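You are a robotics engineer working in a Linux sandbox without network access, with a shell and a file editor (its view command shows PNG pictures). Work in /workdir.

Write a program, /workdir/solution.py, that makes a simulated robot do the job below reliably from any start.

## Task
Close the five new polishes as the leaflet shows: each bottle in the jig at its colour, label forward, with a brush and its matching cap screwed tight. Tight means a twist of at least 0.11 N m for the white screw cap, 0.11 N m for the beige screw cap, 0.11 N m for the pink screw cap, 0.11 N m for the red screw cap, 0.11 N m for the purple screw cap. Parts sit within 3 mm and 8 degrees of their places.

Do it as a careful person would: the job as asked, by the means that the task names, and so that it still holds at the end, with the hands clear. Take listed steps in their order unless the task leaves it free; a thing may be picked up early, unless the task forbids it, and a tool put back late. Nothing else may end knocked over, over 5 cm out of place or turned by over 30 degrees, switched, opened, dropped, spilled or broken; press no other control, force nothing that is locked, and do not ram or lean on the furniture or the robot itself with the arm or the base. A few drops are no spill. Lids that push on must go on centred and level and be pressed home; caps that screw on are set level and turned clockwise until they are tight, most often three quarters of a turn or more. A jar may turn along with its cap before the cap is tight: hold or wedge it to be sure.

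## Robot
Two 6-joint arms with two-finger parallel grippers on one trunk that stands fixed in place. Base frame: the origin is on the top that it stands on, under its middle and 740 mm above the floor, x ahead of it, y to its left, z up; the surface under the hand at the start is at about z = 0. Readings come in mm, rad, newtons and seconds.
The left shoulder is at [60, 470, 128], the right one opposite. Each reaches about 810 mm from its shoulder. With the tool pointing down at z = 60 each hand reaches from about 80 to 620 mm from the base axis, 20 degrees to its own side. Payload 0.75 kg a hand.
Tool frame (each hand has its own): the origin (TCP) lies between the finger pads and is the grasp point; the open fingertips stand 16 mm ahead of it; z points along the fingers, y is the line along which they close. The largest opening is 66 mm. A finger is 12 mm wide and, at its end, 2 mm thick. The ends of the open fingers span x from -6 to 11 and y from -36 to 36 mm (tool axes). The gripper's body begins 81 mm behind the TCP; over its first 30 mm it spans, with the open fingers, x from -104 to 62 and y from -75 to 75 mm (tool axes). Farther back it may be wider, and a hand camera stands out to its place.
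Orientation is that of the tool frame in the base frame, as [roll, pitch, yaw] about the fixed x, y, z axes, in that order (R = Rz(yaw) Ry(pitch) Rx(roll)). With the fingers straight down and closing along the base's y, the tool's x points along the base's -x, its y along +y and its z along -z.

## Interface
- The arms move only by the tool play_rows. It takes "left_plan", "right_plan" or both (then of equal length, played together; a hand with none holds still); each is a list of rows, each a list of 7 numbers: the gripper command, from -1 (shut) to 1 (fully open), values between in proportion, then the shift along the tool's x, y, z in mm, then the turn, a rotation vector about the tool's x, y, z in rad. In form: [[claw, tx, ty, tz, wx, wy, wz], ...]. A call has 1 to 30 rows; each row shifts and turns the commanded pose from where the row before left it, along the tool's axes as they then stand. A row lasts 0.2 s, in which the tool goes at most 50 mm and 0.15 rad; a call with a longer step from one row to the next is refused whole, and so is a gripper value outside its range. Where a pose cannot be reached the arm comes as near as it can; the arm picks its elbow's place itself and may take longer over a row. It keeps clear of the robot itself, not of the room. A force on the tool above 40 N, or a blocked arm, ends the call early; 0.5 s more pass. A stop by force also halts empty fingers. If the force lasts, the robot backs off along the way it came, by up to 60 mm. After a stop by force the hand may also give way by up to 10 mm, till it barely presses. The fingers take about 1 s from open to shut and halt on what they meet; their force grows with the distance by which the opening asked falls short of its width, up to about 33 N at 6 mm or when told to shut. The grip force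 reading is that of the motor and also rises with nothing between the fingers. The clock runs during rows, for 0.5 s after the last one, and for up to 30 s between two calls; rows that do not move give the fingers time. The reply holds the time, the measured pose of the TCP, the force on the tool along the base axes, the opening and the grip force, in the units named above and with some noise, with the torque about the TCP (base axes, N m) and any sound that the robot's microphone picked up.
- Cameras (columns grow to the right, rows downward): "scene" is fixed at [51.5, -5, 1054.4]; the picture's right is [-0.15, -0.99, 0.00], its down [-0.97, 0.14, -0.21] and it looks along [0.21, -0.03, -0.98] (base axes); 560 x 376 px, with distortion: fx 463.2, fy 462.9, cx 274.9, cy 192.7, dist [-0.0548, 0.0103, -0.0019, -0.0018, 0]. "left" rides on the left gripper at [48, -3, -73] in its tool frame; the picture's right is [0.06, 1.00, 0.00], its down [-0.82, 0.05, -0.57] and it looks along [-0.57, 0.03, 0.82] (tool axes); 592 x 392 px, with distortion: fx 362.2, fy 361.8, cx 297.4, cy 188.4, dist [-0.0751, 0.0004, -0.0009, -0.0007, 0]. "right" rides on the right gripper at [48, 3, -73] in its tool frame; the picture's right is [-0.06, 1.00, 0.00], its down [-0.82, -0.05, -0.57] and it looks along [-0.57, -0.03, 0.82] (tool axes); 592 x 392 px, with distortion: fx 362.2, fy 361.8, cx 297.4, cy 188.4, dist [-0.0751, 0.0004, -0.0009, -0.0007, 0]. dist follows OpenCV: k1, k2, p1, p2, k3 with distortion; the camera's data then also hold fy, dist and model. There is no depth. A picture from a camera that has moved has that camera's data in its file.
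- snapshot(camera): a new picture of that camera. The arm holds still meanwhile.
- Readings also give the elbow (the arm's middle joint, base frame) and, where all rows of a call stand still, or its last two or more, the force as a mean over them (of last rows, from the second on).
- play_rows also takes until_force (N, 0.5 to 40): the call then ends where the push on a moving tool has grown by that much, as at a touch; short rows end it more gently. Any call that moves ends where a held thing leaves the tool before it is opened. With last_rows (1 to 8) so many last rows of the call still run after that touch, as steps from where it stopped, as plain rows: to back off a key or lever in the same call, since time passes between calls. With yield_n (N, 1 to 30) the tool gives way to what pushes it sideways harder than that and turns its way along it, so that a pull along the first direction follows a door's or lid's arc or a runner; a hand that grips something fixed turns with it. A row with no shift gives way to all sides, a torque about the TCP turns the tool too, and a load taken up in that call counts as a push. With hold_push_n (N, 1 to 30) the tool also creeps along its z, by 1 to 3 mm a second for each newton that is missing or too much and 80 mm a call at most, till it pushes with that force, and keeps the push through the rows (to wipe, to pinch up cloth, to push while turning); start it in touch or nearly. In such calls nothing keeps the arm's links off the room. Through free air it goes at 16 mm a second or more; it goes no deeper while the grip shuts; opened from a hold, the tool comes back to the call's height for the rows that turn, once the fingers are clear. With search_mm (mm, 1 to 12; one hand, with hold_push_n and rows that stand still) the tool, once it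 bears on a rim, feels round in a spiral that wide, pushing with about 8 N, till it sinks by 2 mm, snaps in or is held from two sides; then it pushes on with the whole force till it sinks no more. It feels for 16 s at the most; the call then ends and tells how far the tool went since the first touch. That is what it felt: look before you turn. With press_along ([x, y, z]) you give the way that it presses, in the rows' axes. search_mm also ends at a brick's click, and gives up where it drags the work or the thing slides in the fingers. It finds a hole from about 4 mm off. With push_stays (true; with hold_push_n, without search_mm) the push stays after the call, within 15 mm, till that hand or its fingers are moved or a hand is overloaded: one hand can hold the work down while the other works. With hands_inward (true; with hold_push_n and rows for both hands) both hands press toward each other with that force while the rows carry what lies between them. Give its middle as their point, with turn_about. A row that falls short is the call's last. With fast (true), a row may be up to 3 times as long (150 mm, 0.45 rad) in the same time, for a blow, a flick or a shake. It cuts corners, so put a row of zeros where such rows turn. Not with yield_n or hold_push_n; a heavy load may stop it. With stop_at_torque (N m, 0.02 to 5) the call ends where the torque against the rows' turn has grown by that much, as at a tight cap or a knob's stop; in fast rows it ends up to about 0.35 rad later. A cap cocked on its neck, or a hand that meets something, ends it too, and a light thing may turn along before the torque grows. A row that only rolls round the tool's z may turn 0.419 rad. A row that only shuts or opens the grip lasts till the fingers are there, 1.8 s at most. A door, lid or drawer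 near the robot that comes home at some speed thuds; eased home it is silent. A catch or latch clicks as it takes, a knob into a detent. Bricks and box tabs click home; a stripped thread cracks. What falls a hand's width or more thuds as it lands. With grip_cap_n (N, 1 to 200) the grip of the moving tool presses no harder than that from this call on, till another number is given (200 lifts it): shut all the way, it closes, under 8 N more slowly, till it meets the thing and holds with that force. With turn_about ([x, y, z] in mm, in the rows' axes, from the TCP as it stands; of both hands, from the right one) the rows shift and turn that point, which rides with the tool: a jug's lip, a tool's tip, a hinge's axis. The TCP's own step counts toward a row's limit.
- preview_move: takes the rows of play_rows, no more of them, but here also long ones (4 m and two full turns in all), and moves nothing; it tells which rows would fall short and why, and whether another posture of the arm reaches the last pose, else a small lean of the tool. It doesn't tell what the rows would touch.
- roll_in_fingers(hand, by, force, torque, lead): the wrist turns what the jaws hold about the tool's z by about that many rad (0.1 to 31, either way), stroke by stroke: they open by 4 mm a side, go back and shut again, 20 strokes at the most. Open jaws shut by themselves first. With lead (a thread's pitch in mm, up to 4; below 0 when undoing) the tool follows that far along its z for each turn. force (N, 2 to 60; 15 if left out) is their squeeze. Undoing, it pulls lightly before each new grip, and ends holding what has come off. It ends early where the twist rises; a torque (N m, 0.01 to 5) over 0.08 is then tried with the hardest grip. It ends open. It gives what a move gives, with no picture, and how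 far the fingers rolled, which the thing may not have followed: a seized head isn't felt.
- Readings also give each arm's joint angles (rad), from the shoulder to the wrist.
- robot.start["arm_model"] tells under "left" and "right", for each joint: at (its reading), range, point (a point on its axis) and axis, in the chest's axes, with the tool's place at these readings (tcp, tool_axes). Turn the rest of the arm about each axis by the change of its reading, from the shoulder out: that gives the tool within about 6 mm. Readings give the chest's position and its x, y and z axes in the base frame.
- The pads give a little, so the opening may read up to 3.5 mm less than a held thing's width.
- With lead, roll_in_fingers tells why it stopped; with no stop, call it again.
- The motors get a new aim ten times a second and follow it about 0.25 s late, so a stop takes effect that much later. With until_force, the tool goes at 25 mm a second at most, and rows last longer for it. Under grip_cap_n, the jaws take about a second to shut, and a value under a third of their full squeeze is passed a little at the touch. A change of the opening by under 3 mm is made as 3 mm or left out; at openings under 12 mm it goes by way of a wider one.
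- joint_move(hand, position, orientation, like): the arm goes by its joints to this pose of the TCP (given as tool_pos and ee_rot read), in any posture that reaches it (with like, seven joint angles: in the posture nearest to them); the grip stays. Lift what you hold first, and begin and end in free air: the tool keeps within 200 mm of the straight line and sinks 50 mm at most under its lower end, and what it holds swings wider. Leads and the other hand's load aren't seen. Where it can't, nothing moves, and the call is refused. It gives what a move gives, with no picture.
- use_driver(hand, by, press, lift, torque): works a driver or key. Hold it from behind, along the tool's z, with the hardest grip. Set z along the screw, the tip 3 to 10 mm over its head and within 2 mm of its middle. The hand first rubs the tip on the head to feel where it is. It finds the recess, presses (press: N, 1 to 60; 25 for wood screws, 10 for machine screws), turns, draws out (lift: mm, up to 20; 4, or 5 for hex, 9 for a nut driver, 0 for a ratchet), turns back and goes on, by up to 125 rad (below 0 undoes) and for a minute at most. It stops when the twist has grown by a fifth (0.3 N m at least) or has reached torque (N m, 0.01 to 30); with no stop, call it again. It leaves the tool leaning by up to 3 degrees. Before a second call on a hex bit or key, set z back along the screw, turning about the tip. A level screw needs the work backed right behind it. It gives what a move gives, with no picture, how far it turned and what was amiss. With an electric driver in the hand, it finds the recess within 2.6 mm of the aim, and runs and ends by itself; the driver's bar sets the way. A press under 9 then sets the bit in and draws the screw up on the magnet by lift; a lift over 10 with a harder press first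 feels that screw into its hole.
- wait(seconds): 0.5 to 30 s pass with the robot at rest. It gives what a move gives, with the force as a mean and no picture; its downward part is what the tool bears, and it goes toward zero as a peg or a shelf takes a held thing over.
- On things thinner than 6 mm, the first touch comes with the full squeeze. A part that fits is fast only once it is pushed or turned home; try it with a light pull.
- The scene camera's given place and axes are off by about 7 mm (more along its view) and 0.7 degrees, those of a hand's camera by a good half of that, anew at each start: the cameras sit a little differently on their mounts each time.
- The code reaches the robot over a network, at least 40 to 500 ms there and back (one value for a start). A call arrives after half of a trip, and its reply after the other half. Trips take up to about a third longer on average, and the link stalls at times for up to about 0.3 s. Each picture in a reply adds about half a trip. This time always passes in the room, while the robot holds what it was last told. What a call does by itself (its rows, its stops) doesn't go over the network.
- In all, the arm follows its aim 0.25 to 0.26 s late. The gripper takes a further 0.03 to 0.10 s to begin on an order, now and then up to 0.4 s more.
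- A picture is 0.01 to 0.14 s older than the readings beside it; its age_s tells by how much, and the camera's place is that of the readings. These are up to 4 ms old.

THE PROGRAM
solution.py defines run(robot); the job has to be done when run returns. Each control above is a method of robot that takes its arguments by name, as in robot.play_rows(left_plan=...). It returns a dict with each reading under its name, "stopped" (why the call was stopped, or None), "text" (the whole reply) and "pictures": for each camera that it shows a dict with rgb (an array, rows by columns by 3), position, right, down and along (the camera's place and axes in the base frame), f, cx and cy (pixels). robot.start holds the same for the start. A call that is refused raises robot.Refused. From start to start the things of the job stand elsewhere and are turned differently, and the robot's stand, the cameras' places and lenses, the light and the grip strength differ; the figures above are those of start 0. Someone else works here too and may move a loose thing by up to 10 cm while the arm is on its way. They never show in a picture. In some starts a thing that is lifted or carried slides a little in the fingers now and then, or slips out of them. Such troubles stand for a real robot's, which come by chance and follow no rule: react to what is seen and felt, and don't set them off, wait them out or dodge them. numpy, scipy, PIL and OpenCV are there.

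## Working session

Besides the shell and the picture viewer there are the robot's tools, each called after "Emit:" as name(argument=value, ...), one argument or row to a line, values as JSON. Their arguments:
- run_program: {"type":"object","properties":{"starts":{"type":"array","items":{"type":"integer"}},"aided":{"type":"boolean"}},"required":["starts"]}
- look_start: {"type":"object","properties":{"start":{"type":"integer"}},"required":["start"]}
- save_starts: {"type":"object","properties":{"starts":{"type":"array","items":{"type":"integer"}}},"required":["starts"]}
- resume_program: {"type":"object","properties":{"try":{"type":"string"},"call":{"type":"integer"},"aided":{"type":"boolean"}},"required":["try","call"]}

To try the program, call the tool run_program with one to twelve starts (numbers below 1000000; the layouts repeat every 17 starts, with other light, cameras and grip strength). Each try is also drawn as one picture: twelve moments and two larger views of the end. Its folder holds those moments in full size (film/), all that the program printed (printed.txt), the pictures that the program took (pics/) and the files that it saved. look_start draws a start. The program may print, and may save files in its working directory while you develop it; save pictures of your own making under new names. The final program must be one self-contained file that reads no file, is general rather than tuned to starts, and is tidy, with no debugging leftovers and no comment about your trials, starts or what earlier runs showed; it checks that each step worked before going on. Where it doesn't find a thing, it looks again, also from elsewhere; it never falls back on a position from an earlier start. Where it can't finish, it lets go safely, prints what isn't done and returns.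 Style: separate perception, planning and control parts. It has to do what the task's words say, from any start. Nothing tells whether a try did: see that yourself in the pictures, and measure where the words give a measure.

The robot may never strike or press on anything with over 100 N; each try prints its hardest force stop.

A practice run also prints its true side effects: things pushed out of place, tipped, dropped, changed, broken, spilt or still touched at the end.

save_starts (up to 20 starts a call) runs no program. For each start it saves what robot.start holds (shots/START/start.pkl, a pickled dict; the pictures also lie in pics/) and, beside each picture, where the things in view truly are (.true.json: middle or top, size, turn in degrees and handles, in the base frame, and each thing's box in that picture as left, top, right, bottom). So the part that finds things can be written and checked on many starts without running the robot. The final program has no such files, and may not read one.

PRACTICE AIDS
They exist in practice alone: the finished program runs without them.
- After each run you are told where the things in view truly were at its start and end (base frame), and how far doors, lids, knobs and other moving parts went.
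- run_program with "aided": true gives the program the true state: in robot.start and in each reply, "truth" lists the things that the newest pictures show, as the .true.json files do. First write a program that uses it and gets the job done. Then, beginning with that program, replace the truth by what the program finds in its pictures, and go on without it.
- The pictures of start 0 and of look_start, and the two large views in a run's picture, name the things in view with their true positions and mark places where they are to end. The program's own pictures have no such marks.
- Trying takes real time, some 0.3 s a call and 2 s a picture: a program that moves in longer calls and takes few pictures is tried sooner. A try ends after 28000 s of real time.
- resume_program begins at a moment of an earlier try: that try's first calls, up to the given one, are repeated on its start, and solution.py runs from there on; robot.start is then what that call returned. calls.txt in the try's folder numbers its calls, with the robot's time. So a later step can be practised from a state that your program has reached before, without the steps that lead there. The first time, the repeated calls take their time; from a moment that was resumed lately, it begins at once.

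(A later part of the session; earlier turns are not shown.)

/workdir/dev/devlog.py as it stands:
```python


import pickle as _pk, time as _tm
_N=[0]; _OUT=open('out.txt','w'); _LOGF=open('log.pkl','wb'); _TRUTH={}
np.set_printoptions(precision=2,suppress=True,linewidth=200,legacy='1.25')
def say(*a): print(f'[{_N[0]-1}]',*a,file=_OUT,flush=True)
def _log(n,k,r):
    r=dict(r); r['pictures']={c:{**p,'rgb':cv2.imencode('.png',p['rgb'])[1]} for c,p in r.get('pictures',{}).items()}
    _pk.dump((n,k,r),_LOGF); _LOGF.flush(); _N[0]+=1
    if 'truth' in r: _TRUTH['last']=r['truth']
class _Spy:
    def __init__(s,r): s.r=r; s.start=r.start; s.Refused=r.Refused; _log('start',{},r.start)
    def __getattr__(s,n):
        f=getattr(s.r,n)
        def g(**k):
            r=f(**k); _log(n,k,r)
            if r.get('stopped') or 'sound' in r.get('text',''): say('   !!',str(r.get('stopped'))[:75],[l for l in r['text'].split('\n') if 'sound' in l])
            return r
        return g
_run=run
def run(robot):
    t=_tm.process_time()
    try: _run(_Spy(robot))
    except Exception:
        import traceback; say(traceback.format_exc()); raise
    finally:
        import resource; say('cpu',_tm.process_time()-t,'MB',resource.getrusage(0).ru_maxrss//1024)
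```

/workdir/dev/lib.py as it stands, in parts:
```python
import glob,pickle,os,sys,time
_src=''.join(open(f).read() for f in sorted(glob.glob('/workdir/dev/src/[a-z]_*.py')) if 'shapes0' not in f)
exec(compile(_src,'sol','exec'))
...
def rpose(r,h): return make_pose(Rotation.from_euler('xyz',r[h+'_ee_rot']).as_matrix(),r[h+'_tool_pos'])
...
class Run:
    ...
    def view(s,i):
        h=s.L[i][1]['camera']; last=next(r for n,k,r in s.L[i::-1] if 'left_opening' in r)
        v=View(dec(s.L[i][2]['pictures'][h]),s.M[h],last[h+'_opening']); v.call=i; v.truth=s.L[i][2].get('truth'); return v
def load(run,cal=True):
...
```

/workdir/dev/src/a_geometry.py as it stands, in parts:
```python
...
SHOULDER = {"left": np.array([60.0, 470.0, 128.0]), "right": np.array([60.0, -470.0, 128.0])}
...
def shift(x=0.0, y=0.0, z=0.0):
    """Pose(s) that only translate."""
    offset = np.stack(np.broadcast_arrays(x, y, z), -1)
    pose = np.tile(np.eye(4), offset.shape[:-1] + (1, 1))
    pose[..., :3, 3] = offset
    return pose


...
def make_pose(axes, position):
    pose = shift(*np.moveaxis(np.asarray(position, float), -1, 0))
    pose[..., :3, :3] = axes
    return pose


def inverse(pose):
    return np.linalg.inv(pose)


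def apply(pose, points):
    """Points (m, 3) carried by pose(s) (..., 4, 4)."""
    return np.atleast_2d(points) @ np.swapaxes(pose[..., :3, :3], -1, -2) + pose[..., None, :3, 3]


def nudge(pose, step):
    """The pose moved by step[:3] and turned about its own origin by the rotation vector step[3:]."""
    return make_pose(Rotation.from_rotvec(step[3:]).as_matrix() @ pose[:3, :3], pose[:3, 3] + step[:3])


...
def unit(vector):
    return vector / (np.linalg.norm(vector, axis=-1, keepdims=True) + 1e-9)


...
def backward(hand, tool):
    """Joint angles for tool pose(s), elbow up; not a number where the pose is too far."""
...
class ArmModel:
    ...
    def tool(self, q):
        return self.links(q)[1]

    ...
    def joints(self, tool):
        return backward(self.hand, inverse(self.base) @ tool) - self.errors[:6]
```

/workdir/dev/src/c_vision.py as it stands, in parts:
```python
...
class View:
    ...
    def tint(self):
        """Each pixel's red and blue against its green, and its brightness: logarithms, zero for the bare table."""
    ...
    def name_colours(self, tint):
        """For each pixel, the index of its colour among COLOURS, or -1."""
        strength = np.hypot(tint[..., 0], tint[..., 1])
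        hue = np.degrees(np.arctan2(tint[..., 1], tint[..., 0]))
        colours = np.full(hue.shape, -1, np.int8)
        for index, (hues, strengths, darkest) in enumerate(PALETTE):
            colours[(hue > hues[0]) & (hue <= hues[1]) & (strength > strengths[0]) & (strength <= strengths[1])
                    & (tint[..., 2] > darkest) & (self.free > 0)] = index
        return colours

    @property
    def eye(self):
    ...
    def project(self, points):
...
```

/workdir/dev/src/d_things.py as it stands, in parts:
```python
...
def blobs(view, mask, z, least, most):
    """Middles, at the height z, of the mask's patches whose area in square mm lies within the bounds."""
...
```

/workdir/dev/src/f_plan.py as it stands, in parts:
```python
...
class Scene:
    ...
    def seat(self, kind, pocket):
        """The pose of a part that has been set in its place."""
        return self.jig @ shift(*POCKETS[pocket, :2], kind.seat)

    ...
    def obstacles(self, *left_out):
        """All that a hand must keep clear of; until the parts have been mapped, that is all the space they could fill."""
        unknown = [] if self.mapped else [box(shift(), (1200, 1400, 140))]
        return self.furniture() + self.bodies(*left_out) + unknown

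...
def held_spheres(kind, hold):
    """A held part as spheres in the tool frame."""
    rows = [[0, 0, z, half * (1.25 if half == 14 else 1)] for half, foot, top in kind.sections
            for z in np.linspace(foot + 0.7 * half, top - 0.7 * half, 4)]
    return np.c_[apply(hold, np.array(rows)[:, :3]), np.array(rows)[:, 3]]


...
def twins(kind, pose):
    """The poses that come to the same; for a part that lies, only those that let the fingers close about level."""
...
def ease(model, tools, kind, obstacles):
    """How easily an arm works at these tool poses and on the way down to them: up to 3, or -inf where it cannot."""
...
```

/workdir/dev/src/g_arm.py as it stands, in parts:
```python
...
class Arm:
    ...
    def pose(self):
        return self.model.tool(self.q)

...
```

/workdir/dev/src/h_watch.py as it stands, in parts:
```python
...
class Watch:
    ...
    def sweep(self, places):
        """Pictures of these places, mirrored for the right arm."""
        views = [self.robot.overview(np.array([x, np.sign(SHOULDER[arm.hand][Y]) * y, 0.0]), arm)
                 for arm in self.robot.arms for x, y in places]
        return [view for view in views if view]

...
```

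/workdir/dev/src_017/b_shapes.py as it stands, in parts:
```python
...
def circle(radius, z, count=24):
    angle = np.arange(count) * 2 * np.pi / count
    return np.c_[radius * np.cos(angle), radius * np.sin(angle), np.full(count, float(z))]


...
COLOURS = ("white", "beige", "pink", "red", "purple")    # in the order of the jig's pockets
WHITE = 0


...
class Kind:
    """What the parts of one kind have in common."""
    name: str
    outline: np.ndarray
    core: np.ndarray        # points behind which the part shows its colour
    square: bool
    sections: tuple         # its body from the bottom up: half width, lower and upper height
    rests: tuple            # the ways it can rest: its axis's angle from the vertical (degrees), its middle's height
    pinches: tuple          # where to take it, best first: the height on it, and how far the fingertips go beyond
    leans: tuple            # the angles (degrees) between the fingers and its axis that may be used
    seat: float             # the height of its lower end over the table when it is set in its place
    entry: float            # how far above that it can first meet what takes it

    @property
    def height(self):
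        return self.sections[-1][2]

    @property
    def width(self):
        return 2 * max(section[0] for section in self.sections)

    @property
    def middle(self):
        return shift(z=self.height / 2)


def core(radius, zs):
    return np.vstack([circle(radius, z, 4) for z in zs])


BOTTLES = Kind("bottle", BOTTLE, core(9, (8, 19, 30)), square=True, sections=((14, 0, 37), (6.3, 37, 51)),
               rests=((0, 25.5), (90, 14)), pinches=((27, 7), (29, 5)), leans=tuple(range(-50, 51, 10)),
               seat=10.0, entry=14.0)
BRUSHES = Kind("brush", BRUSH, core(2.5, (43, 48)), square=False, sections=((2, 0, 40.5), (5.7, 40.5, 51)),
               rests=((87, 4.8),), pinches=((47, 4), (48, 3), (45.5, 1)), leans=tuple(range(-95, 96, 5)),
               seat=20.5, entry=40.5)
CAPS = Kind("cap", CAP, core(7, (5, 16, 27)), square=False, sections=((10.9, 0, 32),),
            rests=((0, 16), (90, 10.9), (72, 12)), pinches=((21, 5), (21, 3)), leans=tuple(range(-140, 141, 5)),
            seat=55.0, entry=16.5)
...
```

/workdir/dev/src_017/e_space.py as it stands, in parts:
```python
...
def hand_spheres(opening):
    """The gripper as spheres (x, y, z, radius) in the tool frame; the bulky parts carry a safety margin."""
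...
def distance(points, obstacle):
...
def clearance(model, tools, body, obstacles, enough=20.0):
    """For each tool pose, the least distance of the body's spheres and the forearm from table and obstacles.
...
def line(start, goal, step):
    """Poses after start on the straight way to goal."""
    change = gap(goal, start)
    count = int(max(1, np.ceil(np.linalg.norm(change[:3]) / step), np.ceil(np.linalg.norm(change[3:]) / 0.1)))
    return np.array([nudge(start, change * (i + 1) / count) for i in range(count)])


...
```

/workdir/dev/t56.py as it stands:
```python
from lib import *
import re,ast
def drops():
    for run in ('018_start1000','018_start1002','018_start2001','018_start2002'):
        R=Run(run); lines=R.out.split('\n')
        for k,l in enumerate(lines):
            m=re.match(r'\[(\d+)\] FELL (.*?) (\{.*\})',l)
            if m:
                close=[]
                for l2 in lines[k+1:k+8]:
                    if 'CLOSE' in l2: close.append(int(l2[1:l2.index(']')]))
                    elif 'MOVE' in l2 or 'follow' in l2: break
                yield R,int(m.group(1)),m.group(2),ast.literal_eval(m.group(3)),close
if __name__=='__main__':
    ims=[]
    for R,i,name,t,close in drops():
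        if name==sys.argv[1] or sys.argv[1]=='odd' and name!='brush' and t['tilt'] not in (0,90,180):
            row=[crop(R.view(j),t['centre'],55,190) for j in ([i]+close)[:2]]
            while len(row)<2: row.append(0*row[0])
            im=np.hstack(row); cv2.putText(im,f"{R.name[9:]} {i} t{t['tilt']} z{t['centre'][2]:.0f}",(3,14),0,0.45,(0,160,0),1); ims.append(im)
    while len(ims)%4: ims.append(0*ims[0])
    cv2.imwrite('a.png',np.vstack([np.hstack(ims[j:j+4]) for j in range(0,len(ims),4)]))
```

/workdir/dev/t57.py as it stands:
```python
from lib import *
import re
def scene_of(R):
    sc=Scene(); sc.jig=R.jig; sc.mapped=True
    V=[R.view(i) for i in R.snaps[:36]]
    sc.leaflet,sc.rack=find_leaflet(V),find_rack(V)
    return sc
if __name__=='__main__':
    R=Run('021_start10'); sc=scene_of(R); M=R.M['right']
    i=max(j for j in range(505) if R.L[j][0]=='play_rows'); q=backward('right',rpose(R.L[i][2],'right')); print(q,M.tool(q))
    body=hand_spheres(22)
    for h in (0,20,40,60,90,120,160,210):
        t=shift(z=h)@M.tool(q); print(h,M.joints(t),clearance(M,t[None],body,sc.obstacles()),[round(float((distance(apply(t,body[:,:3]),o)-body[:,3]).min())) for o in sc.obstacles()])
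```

```bash
cd /workdir/dev; cat > t58.py <<'EOF'
from t57 import *
import ast
def case(run,call,h,pocket):
    R=Run(run); sc=scene_of(R); M=R.M[h]
    i=max(j for j in range(call) if R.L[j][0]=='play_rows'); q=backward(h,rpose(R.L[i][2],h))
    l=[l for l in R.out.split('\n') if 'HOLD' in l and int(l[1:l.index(']')])<=call][-1]
    hold=np.vstack([np.array(ast.literal_eval(l[l.rindex('['):])).reshape(3,4),[0,0,0,1]]); u,_,v=np.linalg.svd(hold[:3,:3]); hold[:3,:3]=u@v
    goals=twins(CAPS,sc.seat(CAPS,pocket)); worth=ease(M,goals@inverse(hold),CAPS,sc.obstacles()); goal=shift(z=45)@goals[np.argmax(worth)]@inverse(hold)
    body=np.vstack([hand_spheres(22),held_spheres(CAPS,hold)])
    return sc,M,M.tool(q),goal,body
if __name__=='__main__':
    sc,M,start,goal,body=case('021_start10',505,'right',3)
    print(M.joints(start),M.joints(goal),goal)
    for inward in (0,50,120):
      for h in (0,140,210):
        up=lambda p: shift(*(inward*unit((SHOULDER['right']-p[:3,3])*[1,1,0]))[:2],max(0,h-p[Z,3]))@p
        a,b=up(start),up(goal); P=sweep(M,a,b,10)
        print(inward,h,M.joints(a),M.joints(b),[round(clearance(M,x,body,sc.obstacles()).min()) for x in (line(start,a,10),P,line(b,goal,10))],[round(float((distance(apply(P,body[:,:3]),o)-body[:,3]).min())) for o in sc.obstacles()][:3])
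EOF
python t58.py
```

```text
[ 1.65  0.27  1.98 -0.68  1.04  1.97] [ 1.45  0.81  0.94 -0.82  1.85 -1.15] [[  0.5   -0.5    0.71 250.31]
 [ -0.29  -0.87  -0.41  -0.07]
 [  0.82   0.    -0.57 124.67]
 [  0.     0.     0.     1.  ]]
0 0 [ 1.65  0.27  1.98 -0.68  1.04  1.97] [ 1.45  0.81  0.94 -0.82  1.85 -1.15] [12, -23, 20] [36, 6, -23]
0 140 [ 1.65  0.12  1.85 -0.59  1.26  1.77] [ 1.45  0.8   0.91 -0.83  1.87 -1.18] [17, -22, 20] [95, 62, -22]
0 210 [ 1.65  0.06  1.68 -0.56  1.45  1.63] [ 1.45  0.79  0.69 -0.89  2.01 -1.37] [17, -22, 20] [149, 116, -22]
50 0 [ 1.69  0.15  2.17 -0.7   1.02  2.05] [ 1.48  0.62  1.29 -0.78  1.76 -1.01] [15, -14, 20] [42, 23, -14]
50 140 [ 1.69 -0.03  2.03 -0.6   1.26  1.83] [ 1.48  0.6   1.27 -0.79  1.79 -1.04] [17, -13, 20] [73, 46, -13]
50 210 [ 1.69 -0.1   1.87 -0.56  1.45  1.68] [ 1.48  0.55  1.12 -0.83  1.92 -1.19] [18, -12, 20] [135, 95, -12]
120 0 [ 1.77 -0.03  2.41 -0.7   1.01  2.16] [ 1.53  0.41  1.65 -0.75  1.69 -0.87] [15, 0, 1] [50, 21, 0]
120 140 [ 1.78 -0.24  2.25 -0.58  1.29  1.9 ] [ 1.53  0.39  1.63 -0.75  1.72 -0.9 ] [17, 0, 1] [67, 34, 0]
120 210 [ 1.78 -0.31  2.08 -0.55  1.5   1.75] [ 1.53  0.31  1.5  -0.78  1.86 -1.05] [17, 0, 1] [132, 90, 0]
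```

```bash
cd /workdir/dev; cp -r src src_021; python - <<'EOF'
import pickle
s=pickle.load(open('/workdir/shots/0/start.pkl','rb'))
m=s['arm_model']['left']; print([j['range'] for j in m['joints']] if 'joints' in m else m)
EOF
python - <<'EOF'
import re
def sub(f,a,b,n=1):
    p='/workdir/dev/src/'+f; s=open(p).read(); assert s.count(a)>=1,(f,a); open(p,'w').write(s.replace(a,b) if n==0 else s.replace(a,b,n))
sub('a_geometry.py','''    """The pose moved by step[:3] and turned about its own origin by the rotation vector step[3:]."""
    return make_pose(Rotation.from_rotvec(step[3:]).as_matrix() @ pose[:3, :3], pose[:3, 3] + step[:3])''',
'''    """Pose(s) moved by step[:3] and turned about their own origin by the rotation vector step[3:]."""
    return make_pose(Rotation.from_rotvec(step[..., 3:]).as_matrix() @ pose[..., :3, :3], pose[..., :3, 3] + step[..., :3])''')
sub('b_shapes.py','''WHITE = 0
''','''WHITE, BLACK = 0, 5                                      # black is that of a brush's bristles
''')
sub('b_shapes.py','''    core: np.ndarray        # points behind which the part shows its colour
''','''    core: np.ndarray        # points behind which the part shows its colour
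    patch: tuple            # the least and greatest area in square mm in which that colour shows, and its usual height
''')
sub('b_shapes.py','''core(9, (8, 19, 30)), square=True, sections''','''core(9, (8, 19, 30)), patch=(170, 2600, 20), square=True,
               sections''')
sub('b_shapes.py','''core(2.5, (43, 48)), square=False, sections=((2, 0, 40.5), (5.7, 40.5, 51)),
               rests=((87, 4.8),)''','''core(0.5, (3, 6.5, 10)), patch=(10, 80, 4), square=False,
               sections=((2, 0, 40.5), (5.7, 40.5, 51)),
               rests=((84, 4.4), (0, 25.5))''')
sub('b_shapes.py','''core(7, (5, 16, 27)), square=False''','''core(7, (5, 16, 27)), patch=(170, 2600, 20), square=False''')
sub('c_vision.py','''        """For each pixel, the index of its colour among COLOURS, or -1."""''','''        """For each pixel, the index of its colour among COLOURS, BLACK in small dark spots, or -1."""''')
sub('c_vision.py','''& (self.free > 0)] = index
''','''& (self.free > 0)] = index
        darker = cv2.morphologyEx(tint[..., 2], cv2.MORPH_BLACKHAT, np.ones((15, 15)))
        self.dark = (darker > 0.55) & (strength < 0.25) & (self.free > 0)
''')
EOF
cat > t59.py <<'EOF'
from t56 import *
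ims=[]
for R,i,name,t,close in drops():
    if name=='brush' and t['tilt']>50 and close:
        v=R.view(close[0]); im=v.picture['rgb'][...,::-1].copy(); im[v.dark]=(0,0,255)
        for p in blobs(v,v.dark,4,10,80): cv2.circle(im,tuple(v.project(p).astype(int)),14,(0,255,0),1)
        ims.append(cv2.resize(im,None,fx=0.66,fy=0.66,interpolation=cv2.INTER_AREA))
ims=ims[:12]
cv2.imwrite('a.png',np.vstack([np.hstack(ims[j:j+4]) for j in range(0,len(ims),4)]))
EOF
python t59.py
```

```text
{'at': [0.92852, 0.42289, 0.0, 0.90478, 0.0007, 1.8319, 0.92293], 'range': [[-3.05433, 3.05433], [-1.81514, 1.22173], [0.0, 0.0], [0.03491, 3.10669], [-3.05433, 3.05433], [-1.8326, 2.19911], [-3.05433, 3.05433]], 'point': [[60.0, 470.0, -48.0], [60.0, 470.0, 0.0], [60.0, 470.0, 0.0], [166.3, 327.9, 249.2], [282.5, 172.5, 297.3], [340.7, 94.8, 321.4], [339.5, 96.2, 216.6]], 'axis': [[0.0, 0.0, -1.0], [0.8008, 0.599, 0.0], [0.0, 0.0, 0.0], [0.8008, 0.599, 0.0], [-0.5814, 0.7772, -0.2407], [0.8009, 0.5988, -0.0007], [0.0114, -0.014, 0.9998]], 'slides': [False, False, False, False, False, False, False], 'tcp': [338.5, 97.6, 121.7], 'tool_axes': [[-0.9999, 0.0051, 0.0107], [0.0052, 0.9999, 0.0139], [-0.0106, 0.014, -0.9998]]}
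```

View /workdir/dev/a.png

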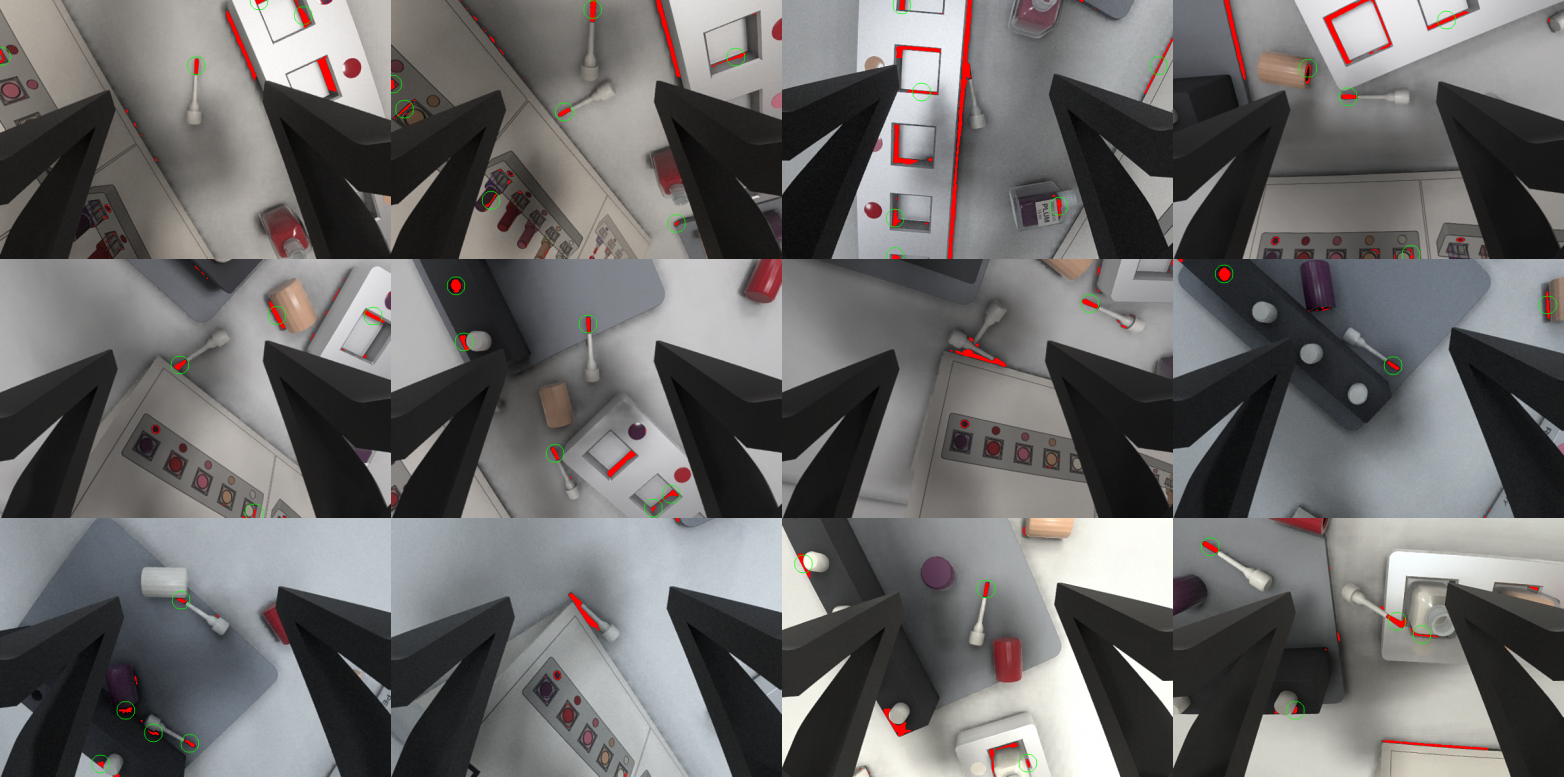

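```bash
cd /workdir/dev; ls; wc -l src/*.py; cat build.sh; cat src/a_geometry.py src/b_shapes.py
```

```text
a.png
b.png
base0.py
base1.py
build.sh
cal
cal_saved.py
col.pkl
ctl1.py
devlog.py
e1.py
e2.py
e3.py
e4.py
e5.py
e6.py
ends.pkl
eng.py
exp1.py
exp2.py
exp3.py
exp4.py
faces.pkl
geo.py
lib.py
m0.png
m1.png
mont.py
parts.pkl
plot.py
show.sh
sight.pkl
src
src_017
src_021
t1.py
t10.py
t11.py
t12.py
t13.py
t14.py
t15.py
t16.py
t17.py
t18.py
t19.py
t2.py
t20.py
t21.py
t22.py
t23.py
t24.py
t25.py
t26.py
t27.py
t28.py
t29.py
t3.py
t30.py
t31.py
t32.py
t33.py
t34.py
t35.py
t36.py
t37.py
t38.py
t39.py
t4.py
t40.py
t41.py
t42.py
t43.py
t44.py
t45.py
t46.py
t47.py
t48.py
t49.py
t5.py
t50.py
t51.py
t52.py
t53.py
t54.py
t55.py
t56.py
t57.py
t58.py
t59.py
t6.py
t7.py
t8.py
t9.py
tracks.pkl
truths.pkl
  148 src/a_geometry.py
  140 src/b_shapes.py
  195 src/c_vision.py
  299 src/d_things.py
  114 src/e_space.py
  198 src/f_plan.py
  176 src/g_arm.py
  272 src/h_watch.py
  187 src/i_hands.py
   82 src/j_job.py
 1811 total
cd /workdir/dev; cat src/[a-z]_*.py devlog.py > ../solution.py; python -m pyflakes ../solution.py 2>/dev/null; python -c "compile(open('/workdir/solution.py').read(),'s','exec')"; wc -l ../solution.py
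"""Close five nail polishes: bottles into the jig, brushes into the bottles, caps on and tight.

Lengths are in mm, angles in rad unless a name or a docstring says degrees. A pose is a 4 x 4 matrix.
"""
import functools
import itertools
from dataclasses import dataclass, field

import cv2
import numpy as np
from scipy.optimize import least_squares, lsq_linear
from scipy.spatial.transform import Rotation

# ======================================================================================================================
# Geometry and kinematics
# ======================================================================================================================

X, Y, Z = range(3)
UP = np.array([0.0, 0.0, 1.0])
HANDS = ("left", "right")
SHOULDER = {"left": np.array([60.0, 470.0, 128.0]), "right": np.array([60.0, -470.0, 128.0])}
UPPER_ARM, FOREARM, WRIST_TO_TCP = np.array([59.55, 0.0, 300.0]), 300.0, 199.8
JOINT_RANGE = np.array([[-2.6, 2.6], [-1.6, 1.2], [0.3, 3.0], [-2.2, 2.2], [0.3, 2.17], [-3.0, 3.0]])


def shift(x=0.0, y=0.0, z=0.0):
    """Pose(s) that only translate."""
    offset = np.stack(np.broadcast_arrays(x, y, z), -1)
    pose = np.tile(np.eye(4), offset.shape[:-1] + (1, 1))
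    pose[..., :3, 3] = offset
    return pose


def turn(axis, angle):
    """Pose(s) that only rotate about one axis."""
    pose = np.tile(np.eye(4), np.shape(angle) + (1, 1))
    i, j = (axis + 1) % 3, (axis + 2) % 3
    pose[..., i, i] = pose[..., j, j] = np.cos(angle)
    pose[..., j, i] = np.sin(angle)
    pose[..., i, j] = -np.sin(angle)
    return pose


def make_pose(axes, position):
    pose = shift(*np.moveaxis(np.asarray(position, float), -1, 0))
    pose[..., :3, :3] = axes
    return pose


def inverse(pose):
    return np.linalg.inv(pose)


def apply(pose, points):
    """Points (m, 3) carried by pose(s) (..., 4, 4)."""
    return np.atleast_2d(points) @ np.swapaxes(pose[..., :3, :3], -1, -2) + pose[..., None, :3, 3]


def nudge(pose, step):
    """Pose(s) moved by step[:3] and turned about their own origin by the rotation vector step[3:]."""
    return make_pose(Rotation.from_rotvec(step[..., 3:]).as_matrix() @ pose[..., :3, :3], pose[..., :3, 3] + step[..., :3])


def gap(pose, origin):
    """The step that nudges origin onto pose."""
    spin = Rotation.from_matrix(pose[..., :3, :3] @ np.swapaxes(origin[..., :3, :3], -1, -2)).as_rotvec()
    return np.concatenate([pose[..., :3, 3] - origin[..., :3, 3], spin], -1)


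def unit(vector):
    return vector / (np.linalg.norm(vector, axis=-1, keepdims=True) + 1e-9)


def bearing(vector):
    return np.arctan2(vector[..., Y], vector[..., X])


def grid(*axes):
    """All combinations of the given values, one flat array for each argument."""
    return [a.ravel() for a in np.meshgrid(*axes, indexing="ij")]


def attitude(heading, lean):
    """A tool that points down, its camera facing the heading, its fingers leaning that way by lean."""
    return turn(Z, heading) @ turn(Y, np.pi - np.asarray(lean))


def forward(hand, q):
    """Poses of the elbow and of the tool at joint angles (..., 6)."""
    elbow = shift(*SHOULDER[hand]) @ turn(Z, q[..., 0]) @ turn(Y, q[..., 1]) @ shift(*UPPER_ARM) @ turn(Y, q[..., 2])
    wrist = elbow @ shift(z=FOREARM) @ turn(Z, q[..., 3]) @ turn(Y, q[..., 4]) @ turn(Z, q[..., 5])
    return elbow, wrist @ shift(z=WRIST_TO_TCP)


def backward(hand, tool):
    """Joint angles for tool pose(s), elbow up; not a number where the pose is too far."""
    wrist = tool[..., :3, 3] - WRIST_TO_TCP * tool[..., :3, Z] - SHOULDER[hand]
    upper, crank = np.linalg.norm(UPPER_ARM), np.arctan2(UPPER_ARM[X], UPPER_ARM[Z])
    cosine = ((wrist ** 2).sum(-1) - upper ** 2 - FOREARM ** 2) / (2 * upper * FOREARM)
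    bend = np.arccos(np.where(np.abs(cosine) < 1, cosine, np.nan))
    q0, q2 = bearing(wrist), bend + crank
    q1 = (np.arctan2(np.hypot(wrist[..., X], wrist[..., Y]), wrist[..., Z]) - crank
          - np.arctan2(FOREARM * np.sin(bend), upper + FOREARM * np.cos(bend)))
    rest = turn(Y, -q1 - q2) @ turn(Z, -q0) @ tool
    return np.stack([q0, q1, q2, bearing(rest[..., Z]), np.arccos(np.clip(rest[..., Z, Z], -1, 1)),
                     np.arctan2(rest[..., Z, Y], -rest[..., Z, X])], -1)


def joint_room(q):
    """How far the angles stay inside their ranges; negative when they do not."""
    return np.nan_to_num(np.minimum(q - JOINT_RANGE[:, 0], JOINT_RANGE[:, 1] - q).min(-1), nan=-1.0)


def slack(q):
    """How far each joint trails its aim; the shoulder's friction grows with the load of the outstretched arm."""
    reach = np.linalg.norm(UPPER_ARM) * np.sin(q[1] + np.arctan2(UPPER_ARM[X], UPPER_ARM[Z])) + FOREARM * np.sin(q[1] + q[2])
    return np.array([0.0015, 0.001 + 2.5e-5 * abs(reach), 0.005, 0.0015, 0.0015, 0.002])


class ArmModel:
    """Where an arm and its camera truly are at given motor readings, by errors that calibration finds."""

    # Expected sizes of the joints' offsets, the base's shift and turn, and the camera's shift and turn on its mount.
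    SPREAD = np.array([0.012, 0.005, 0.005, 0.04, 0.035, 0.035, 6, 2.5, 1.2, 0.003, 0.003, 0.001,
                       3.5, 3, 3, 0.006, 0.006, 0.006])

    def __init__(self, hand, mount):
        self.hand, self.mount = hand, mount
        self.table_tints = []    # the colour that this arm's camera gives to the table, picture by picture
        self.mishaps = []        # tool poses at which this arm has failed
        self.set_errors(np.zeros(len(self.SPREAD)))

    def set_errors(self, errors):
        self.errors = errors
        self.base = nudge(shift(*SHOULDER[self.hand]), errors[6:12]) @ shift(*-SHOULDER[self.hand])
        self.lens = nudge(self.mount, errors[12:])

    def links(self, q):
        return [self.base @ pose for pose in forward(self.hand, q + self.errors[:6])]

    def tool(self, q):
        return self.links(q)[1]

    def camera(self, q):
        return self.tool(q) @ self.lens

    def joints(self, tool):
        return backward(self.hand, inverse(self.base) @ tool) - self.errors[:6]


# ======================================================================================================================
# Shapes: what the things look like
# ======================================================================================================================

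# A finger's sections from its tip back: z, least and greatest x, inner and outer face's distance from the gap.
FINGER = np.array([[16.5, -2, 8.5, 0, 2], [0, -9, 12, 2, 9], [-20, -17, 16, 4.5, 19], [-35, -24, 20, 6, 26],
                   [-50, -30, 29, 7, 30], [-60, -26, 25, 7, 30], [-70, -22, 21, 7, 30]])

# An outline is an array of edge samples. A row holds the point, the edge's direction, the normals of the two faces
# that meet there, and 1 where the surface is smooth, so that the edge shows only as a silhouette.
POINT, TANGENT, FACE_A, FACE_B, SMOOTH = slice(0, 3), slice(3, 6), slice(6, 9), slice(9, 12), 12


def edge(a, b, face_a, face_b, smooth=False, step=2.5):
    count = max(1, round(np.linalg.norm(b - a) / step))
    points = a + (np.arange(count)[:, None] + 0.5) / count * (b - a)
    return np.c_[points, np.tile(np.r_[unit(b - a), face_a, face_b, smooth], (count, 1))]


def circle(radius, z, count=24):
    angle = np.arange(count) * 2 * np.pi / count
    return np.c_[radius * np.cos(angle), radius * np.sin(angle), np.full(count, float(z))]


def rectangle(half_x, half_y, z, rounding=0.0):
    """Corner points, anticlockwise."""
    angle = np.linspace(0, np.pi / 2, 4) if rounding else np.zeros(1)
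    return np.array([[sx * (half_x - rounding) + rounding * np.cos(a + k * np.pi / 2),
                      sy * (half_y - rounding) + rounding * np.sin(a + k * np.pi / 2), z]
                     for k, (sx, sy) in enumerate([(1, 1), (-1, 1), (-1, -1), (1, -1)]) for a in angle])


def marking(corners, normal=UP, step=2.5):
    """A closed line on a flat face."""
    return np.vstack([edge(a, b, normal, normal, step=step) for a, b in zip(corners, np.roll(corners, -1, 0))])


def solid(rings, sharp, smooth_sides=True, step=2.5):
    """The edges of a body through these rings, from the bottom up; sharp lists the rings that show as creases."""
    rings = np.array(rings)
    sides = unit(np.cross(np.roll(rings, -1, 1)[:-1] - rings[:-1], rings[1:] - rings[:-1]))
    faces = np.concatenate([np.broadcast_to(-UP, sides[:1].shape), sides, np.broadcast_to(UP, sides[:1].shape)])
    edges = []
    for i, k in np.ndindex(rings.shape[:2]):
        edges.append(edge(rings[i, k - 1], rings[i, k], faces[i, k - 1], faces[i + 1, k - 1], i not in sharp, step))
        if i:
            edges.append(edge(rings[i - 1, k], rings[i, k], faces[i, k - 1], faces[i, k], smooth_sides, step))
    return np.vstack(edges)


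def facing(outline, eyes):
    """Which samples show to eye(s) given in the outline's frame."""
    a, b = (eyes @ outline[:, face].T > (outline[:, POINT] * outline[:, face]).sum(1) for face in (FACE_A, FACE_B))
    return np.where(outline[:, SMOOTH] > 0, a != b, a | b)


# The jig's frame lies on the table under its middle, x along the pockets, the colour dots on the side of -y.
JIG_SIZE = np.array([269.6, 71.8, 24.0])
POCKET_PITCH, POCKET_HALF = 54.0, 16.0
POCKETS = np.array([[(i - 2) * POCKET_PITCH, 6.0, 10.0] for i in range(5)])
DOTS = POCKETS * [1, 0, 0] + [0, -23.0, 24.35]
JIG = np.vstack([marking(rectangle(*JIG_SIZE[:2] / 2, JIG_SIZE[Z], 4), step=4)]
                + [marking(rectangle(POCKET_HALF, POCKET_HALF, JIG_SIZE[Z]) + pocket * [1, 1, 0]) for pocket in POCKETS]
                + [marking(circle(6.8, 0, 18) + dot) for dot in DOTS])

# The rack's frame lies on the table under its middle, x along its holes; the board that bears it extends toward +y.
RACK_SIZE, BOARD_SIZE, BOARD_MIDDLE = np.array([183.0, 25.4, 53.0]), np.array([200.0, 170.0, 8.0]), np.array([0, 43.0, 0])
BOARD_TOP = BOARD_SIZE[Z]
HOLES = np.array([[(i - 2) * 37.0, 0.0, 12.5] for i in range(5)])
RACK = np.vstack([solid([rectangle(*RACK_SIZE[:2] / 2, z) for z in (BOARD_TOP, RACK_SIZE[Z])], [0, 1], False, step=4),
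                  marking(rectangle(*BOARD_SIZE[:2] / 2, BOARD_TOP, 10) + BOARD_MIDDLE, step=10)])

# The leaflet's frame lies at the middle of its foot, x along it; the sheet leans back toward +y.
SHEET, SHEET_SIZE = turn(X, np.radians(60)) @ shift(y=153), np.array([420.0, 306.0])
LEAFLET = np.vstack([marking(apply(SHEET @ shift(y=y), rectangle(half_x, half_y, 0)), SHEET[:3, Z], step=8)
                     for half_x, half_y, y in ((210, 152, 0), (201, 64, -78), (67, 127, -15))])

# A part's frame lies at its lower end as it is to stand, z up. A bottle's label faces -y.
BOTTLE = np.vstack([
    solid([rectangle(12.2, 12.2, 5, 4), rectangle(12.2, 12.2, 33, 4), rectangle(6, 6, 36.5, 5)], [0, 1], step=2),
    solid([rectangle(14, 14, 0, 4.5), rectangle(14, 14, 35, 4.5), rectangle(7, 7, 38, 6)], [0], step=2),
    solid([circle(6.2, 37.4), circle(6.2, 50.5)], [0, 1], step=2), marking(circle(4.3, 50.5))])
LABEL = shift(0, -14, 23.5) @ turn(X, np.pi / 2)
LABEL_PRINT = ((1, 10.4, 8.5, 0), (-0.8, 7.5, 1.8, 0), (-0.2, 8, 1.1, 5.7), (-0.2, 4, 1.1, -5.5))  # shade, half sizes, y
BRUSH_HEAD = solid([circle(5.7, 40.5), circle(5.7, 49.8), circle(4.8, 51)], [0, 2], step=1.2)
BRUSH = np.vstack([BRUSH_HEAD, solid([circle(r, z, 12) for r, z in ((1, 0), (1.7, 3), (1.7, 12.5), (1.7, 34.5), (3.7, 39.5))],
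                                     [0, 2], step=2)])
CAP = solid([circle(r, z, 32) for r, z in ((10.9, 0), (10.9, 30.5), (9.7, 32))], [0, 2], step=2)


COLOURS = ("white", "beige", "pink", "red", "purple")    # in the order of the jig's pockets
WHITE, BLACK = 0, 5                                      # black is that of a brush's bristles


@dataclass(frozen=True, eq=False)
class Kind:
    """What the parts of one kind have in common."""
    name: str
    outline: np.ndarray
    core: np.ndarray        # points behind which the part shows its colour
    patch: tuple            # the least and greatest area in square mm in which that colour shows, and its usual height
    square: bool
    sections: tuple         # its body from the bottom up: half width, lower and upper height
    rests: tuple            # the ways it can rest: its axis's angle from the vertical (degrees), its middle's height
    pinches: tuple          # where to take it, best first: the height on it, and how far the fingertips go beyond
    leans: tuple            # the angles (degrees) between the fingers and its axis that may be used
    seat: float             # the height of its lower end over the table when it is set in its place
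    entry: float            # how far above that it can first meet what takes it

    @property
    def height(self):
        return self.sections[-1][2]

    @property
    def width(self):
        return 2 * max(section[0] for section in self.sections)

    @property
    def middle(self):
        return shift(z=self.height / 2)


def core(radius, zs):
    return np.vstack([circle(radius, z, 4) for z in zs])


BOTTLES = Kind("bottle", BOTTLE, core(9, (8, 19, 30)), patch=(170, 2600, 20), square=True,
               sections=((14, 0, 37), (6.3, 37, 51)),
               rests=((0, 25.5), (90, 14)), pinches=((27, 7), (29, 5)), leans=tuple(range(-50, 51, 10)),
               seat=10.0, entry=14.0)
BRUSHES = Kind("brush", BRUSH, core(0.5, (3, 6.5, 10)), patch=(10, 80, 4), square=False,
               sections=((2, 0, 40.5), (5.7, 40.5, 51)),
               rests=((84, 4.4), (0, 25.5)), pinches=((47, 4), (48, 3), (45.5, 1)), leans=tuple(range(-95, 96, 5)),
               seat=20.5, entry=40.5)
CAPS = Kind("cap", CAP, core(7, (5, 16, 27)), patch=(170, 2600, 20), square=False, sections=((10.9, 0, 32),),
            rests=((0, 16), (90, 10.9), (72, 12)), pinches=((21, 5), (21, 3)), leans=tuple(range(-140, 141, 5)),
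            seat=55.0, entry=16.5)
TIGHT_SEAT, THREAD_PITCH = 49.0, 3.0
```

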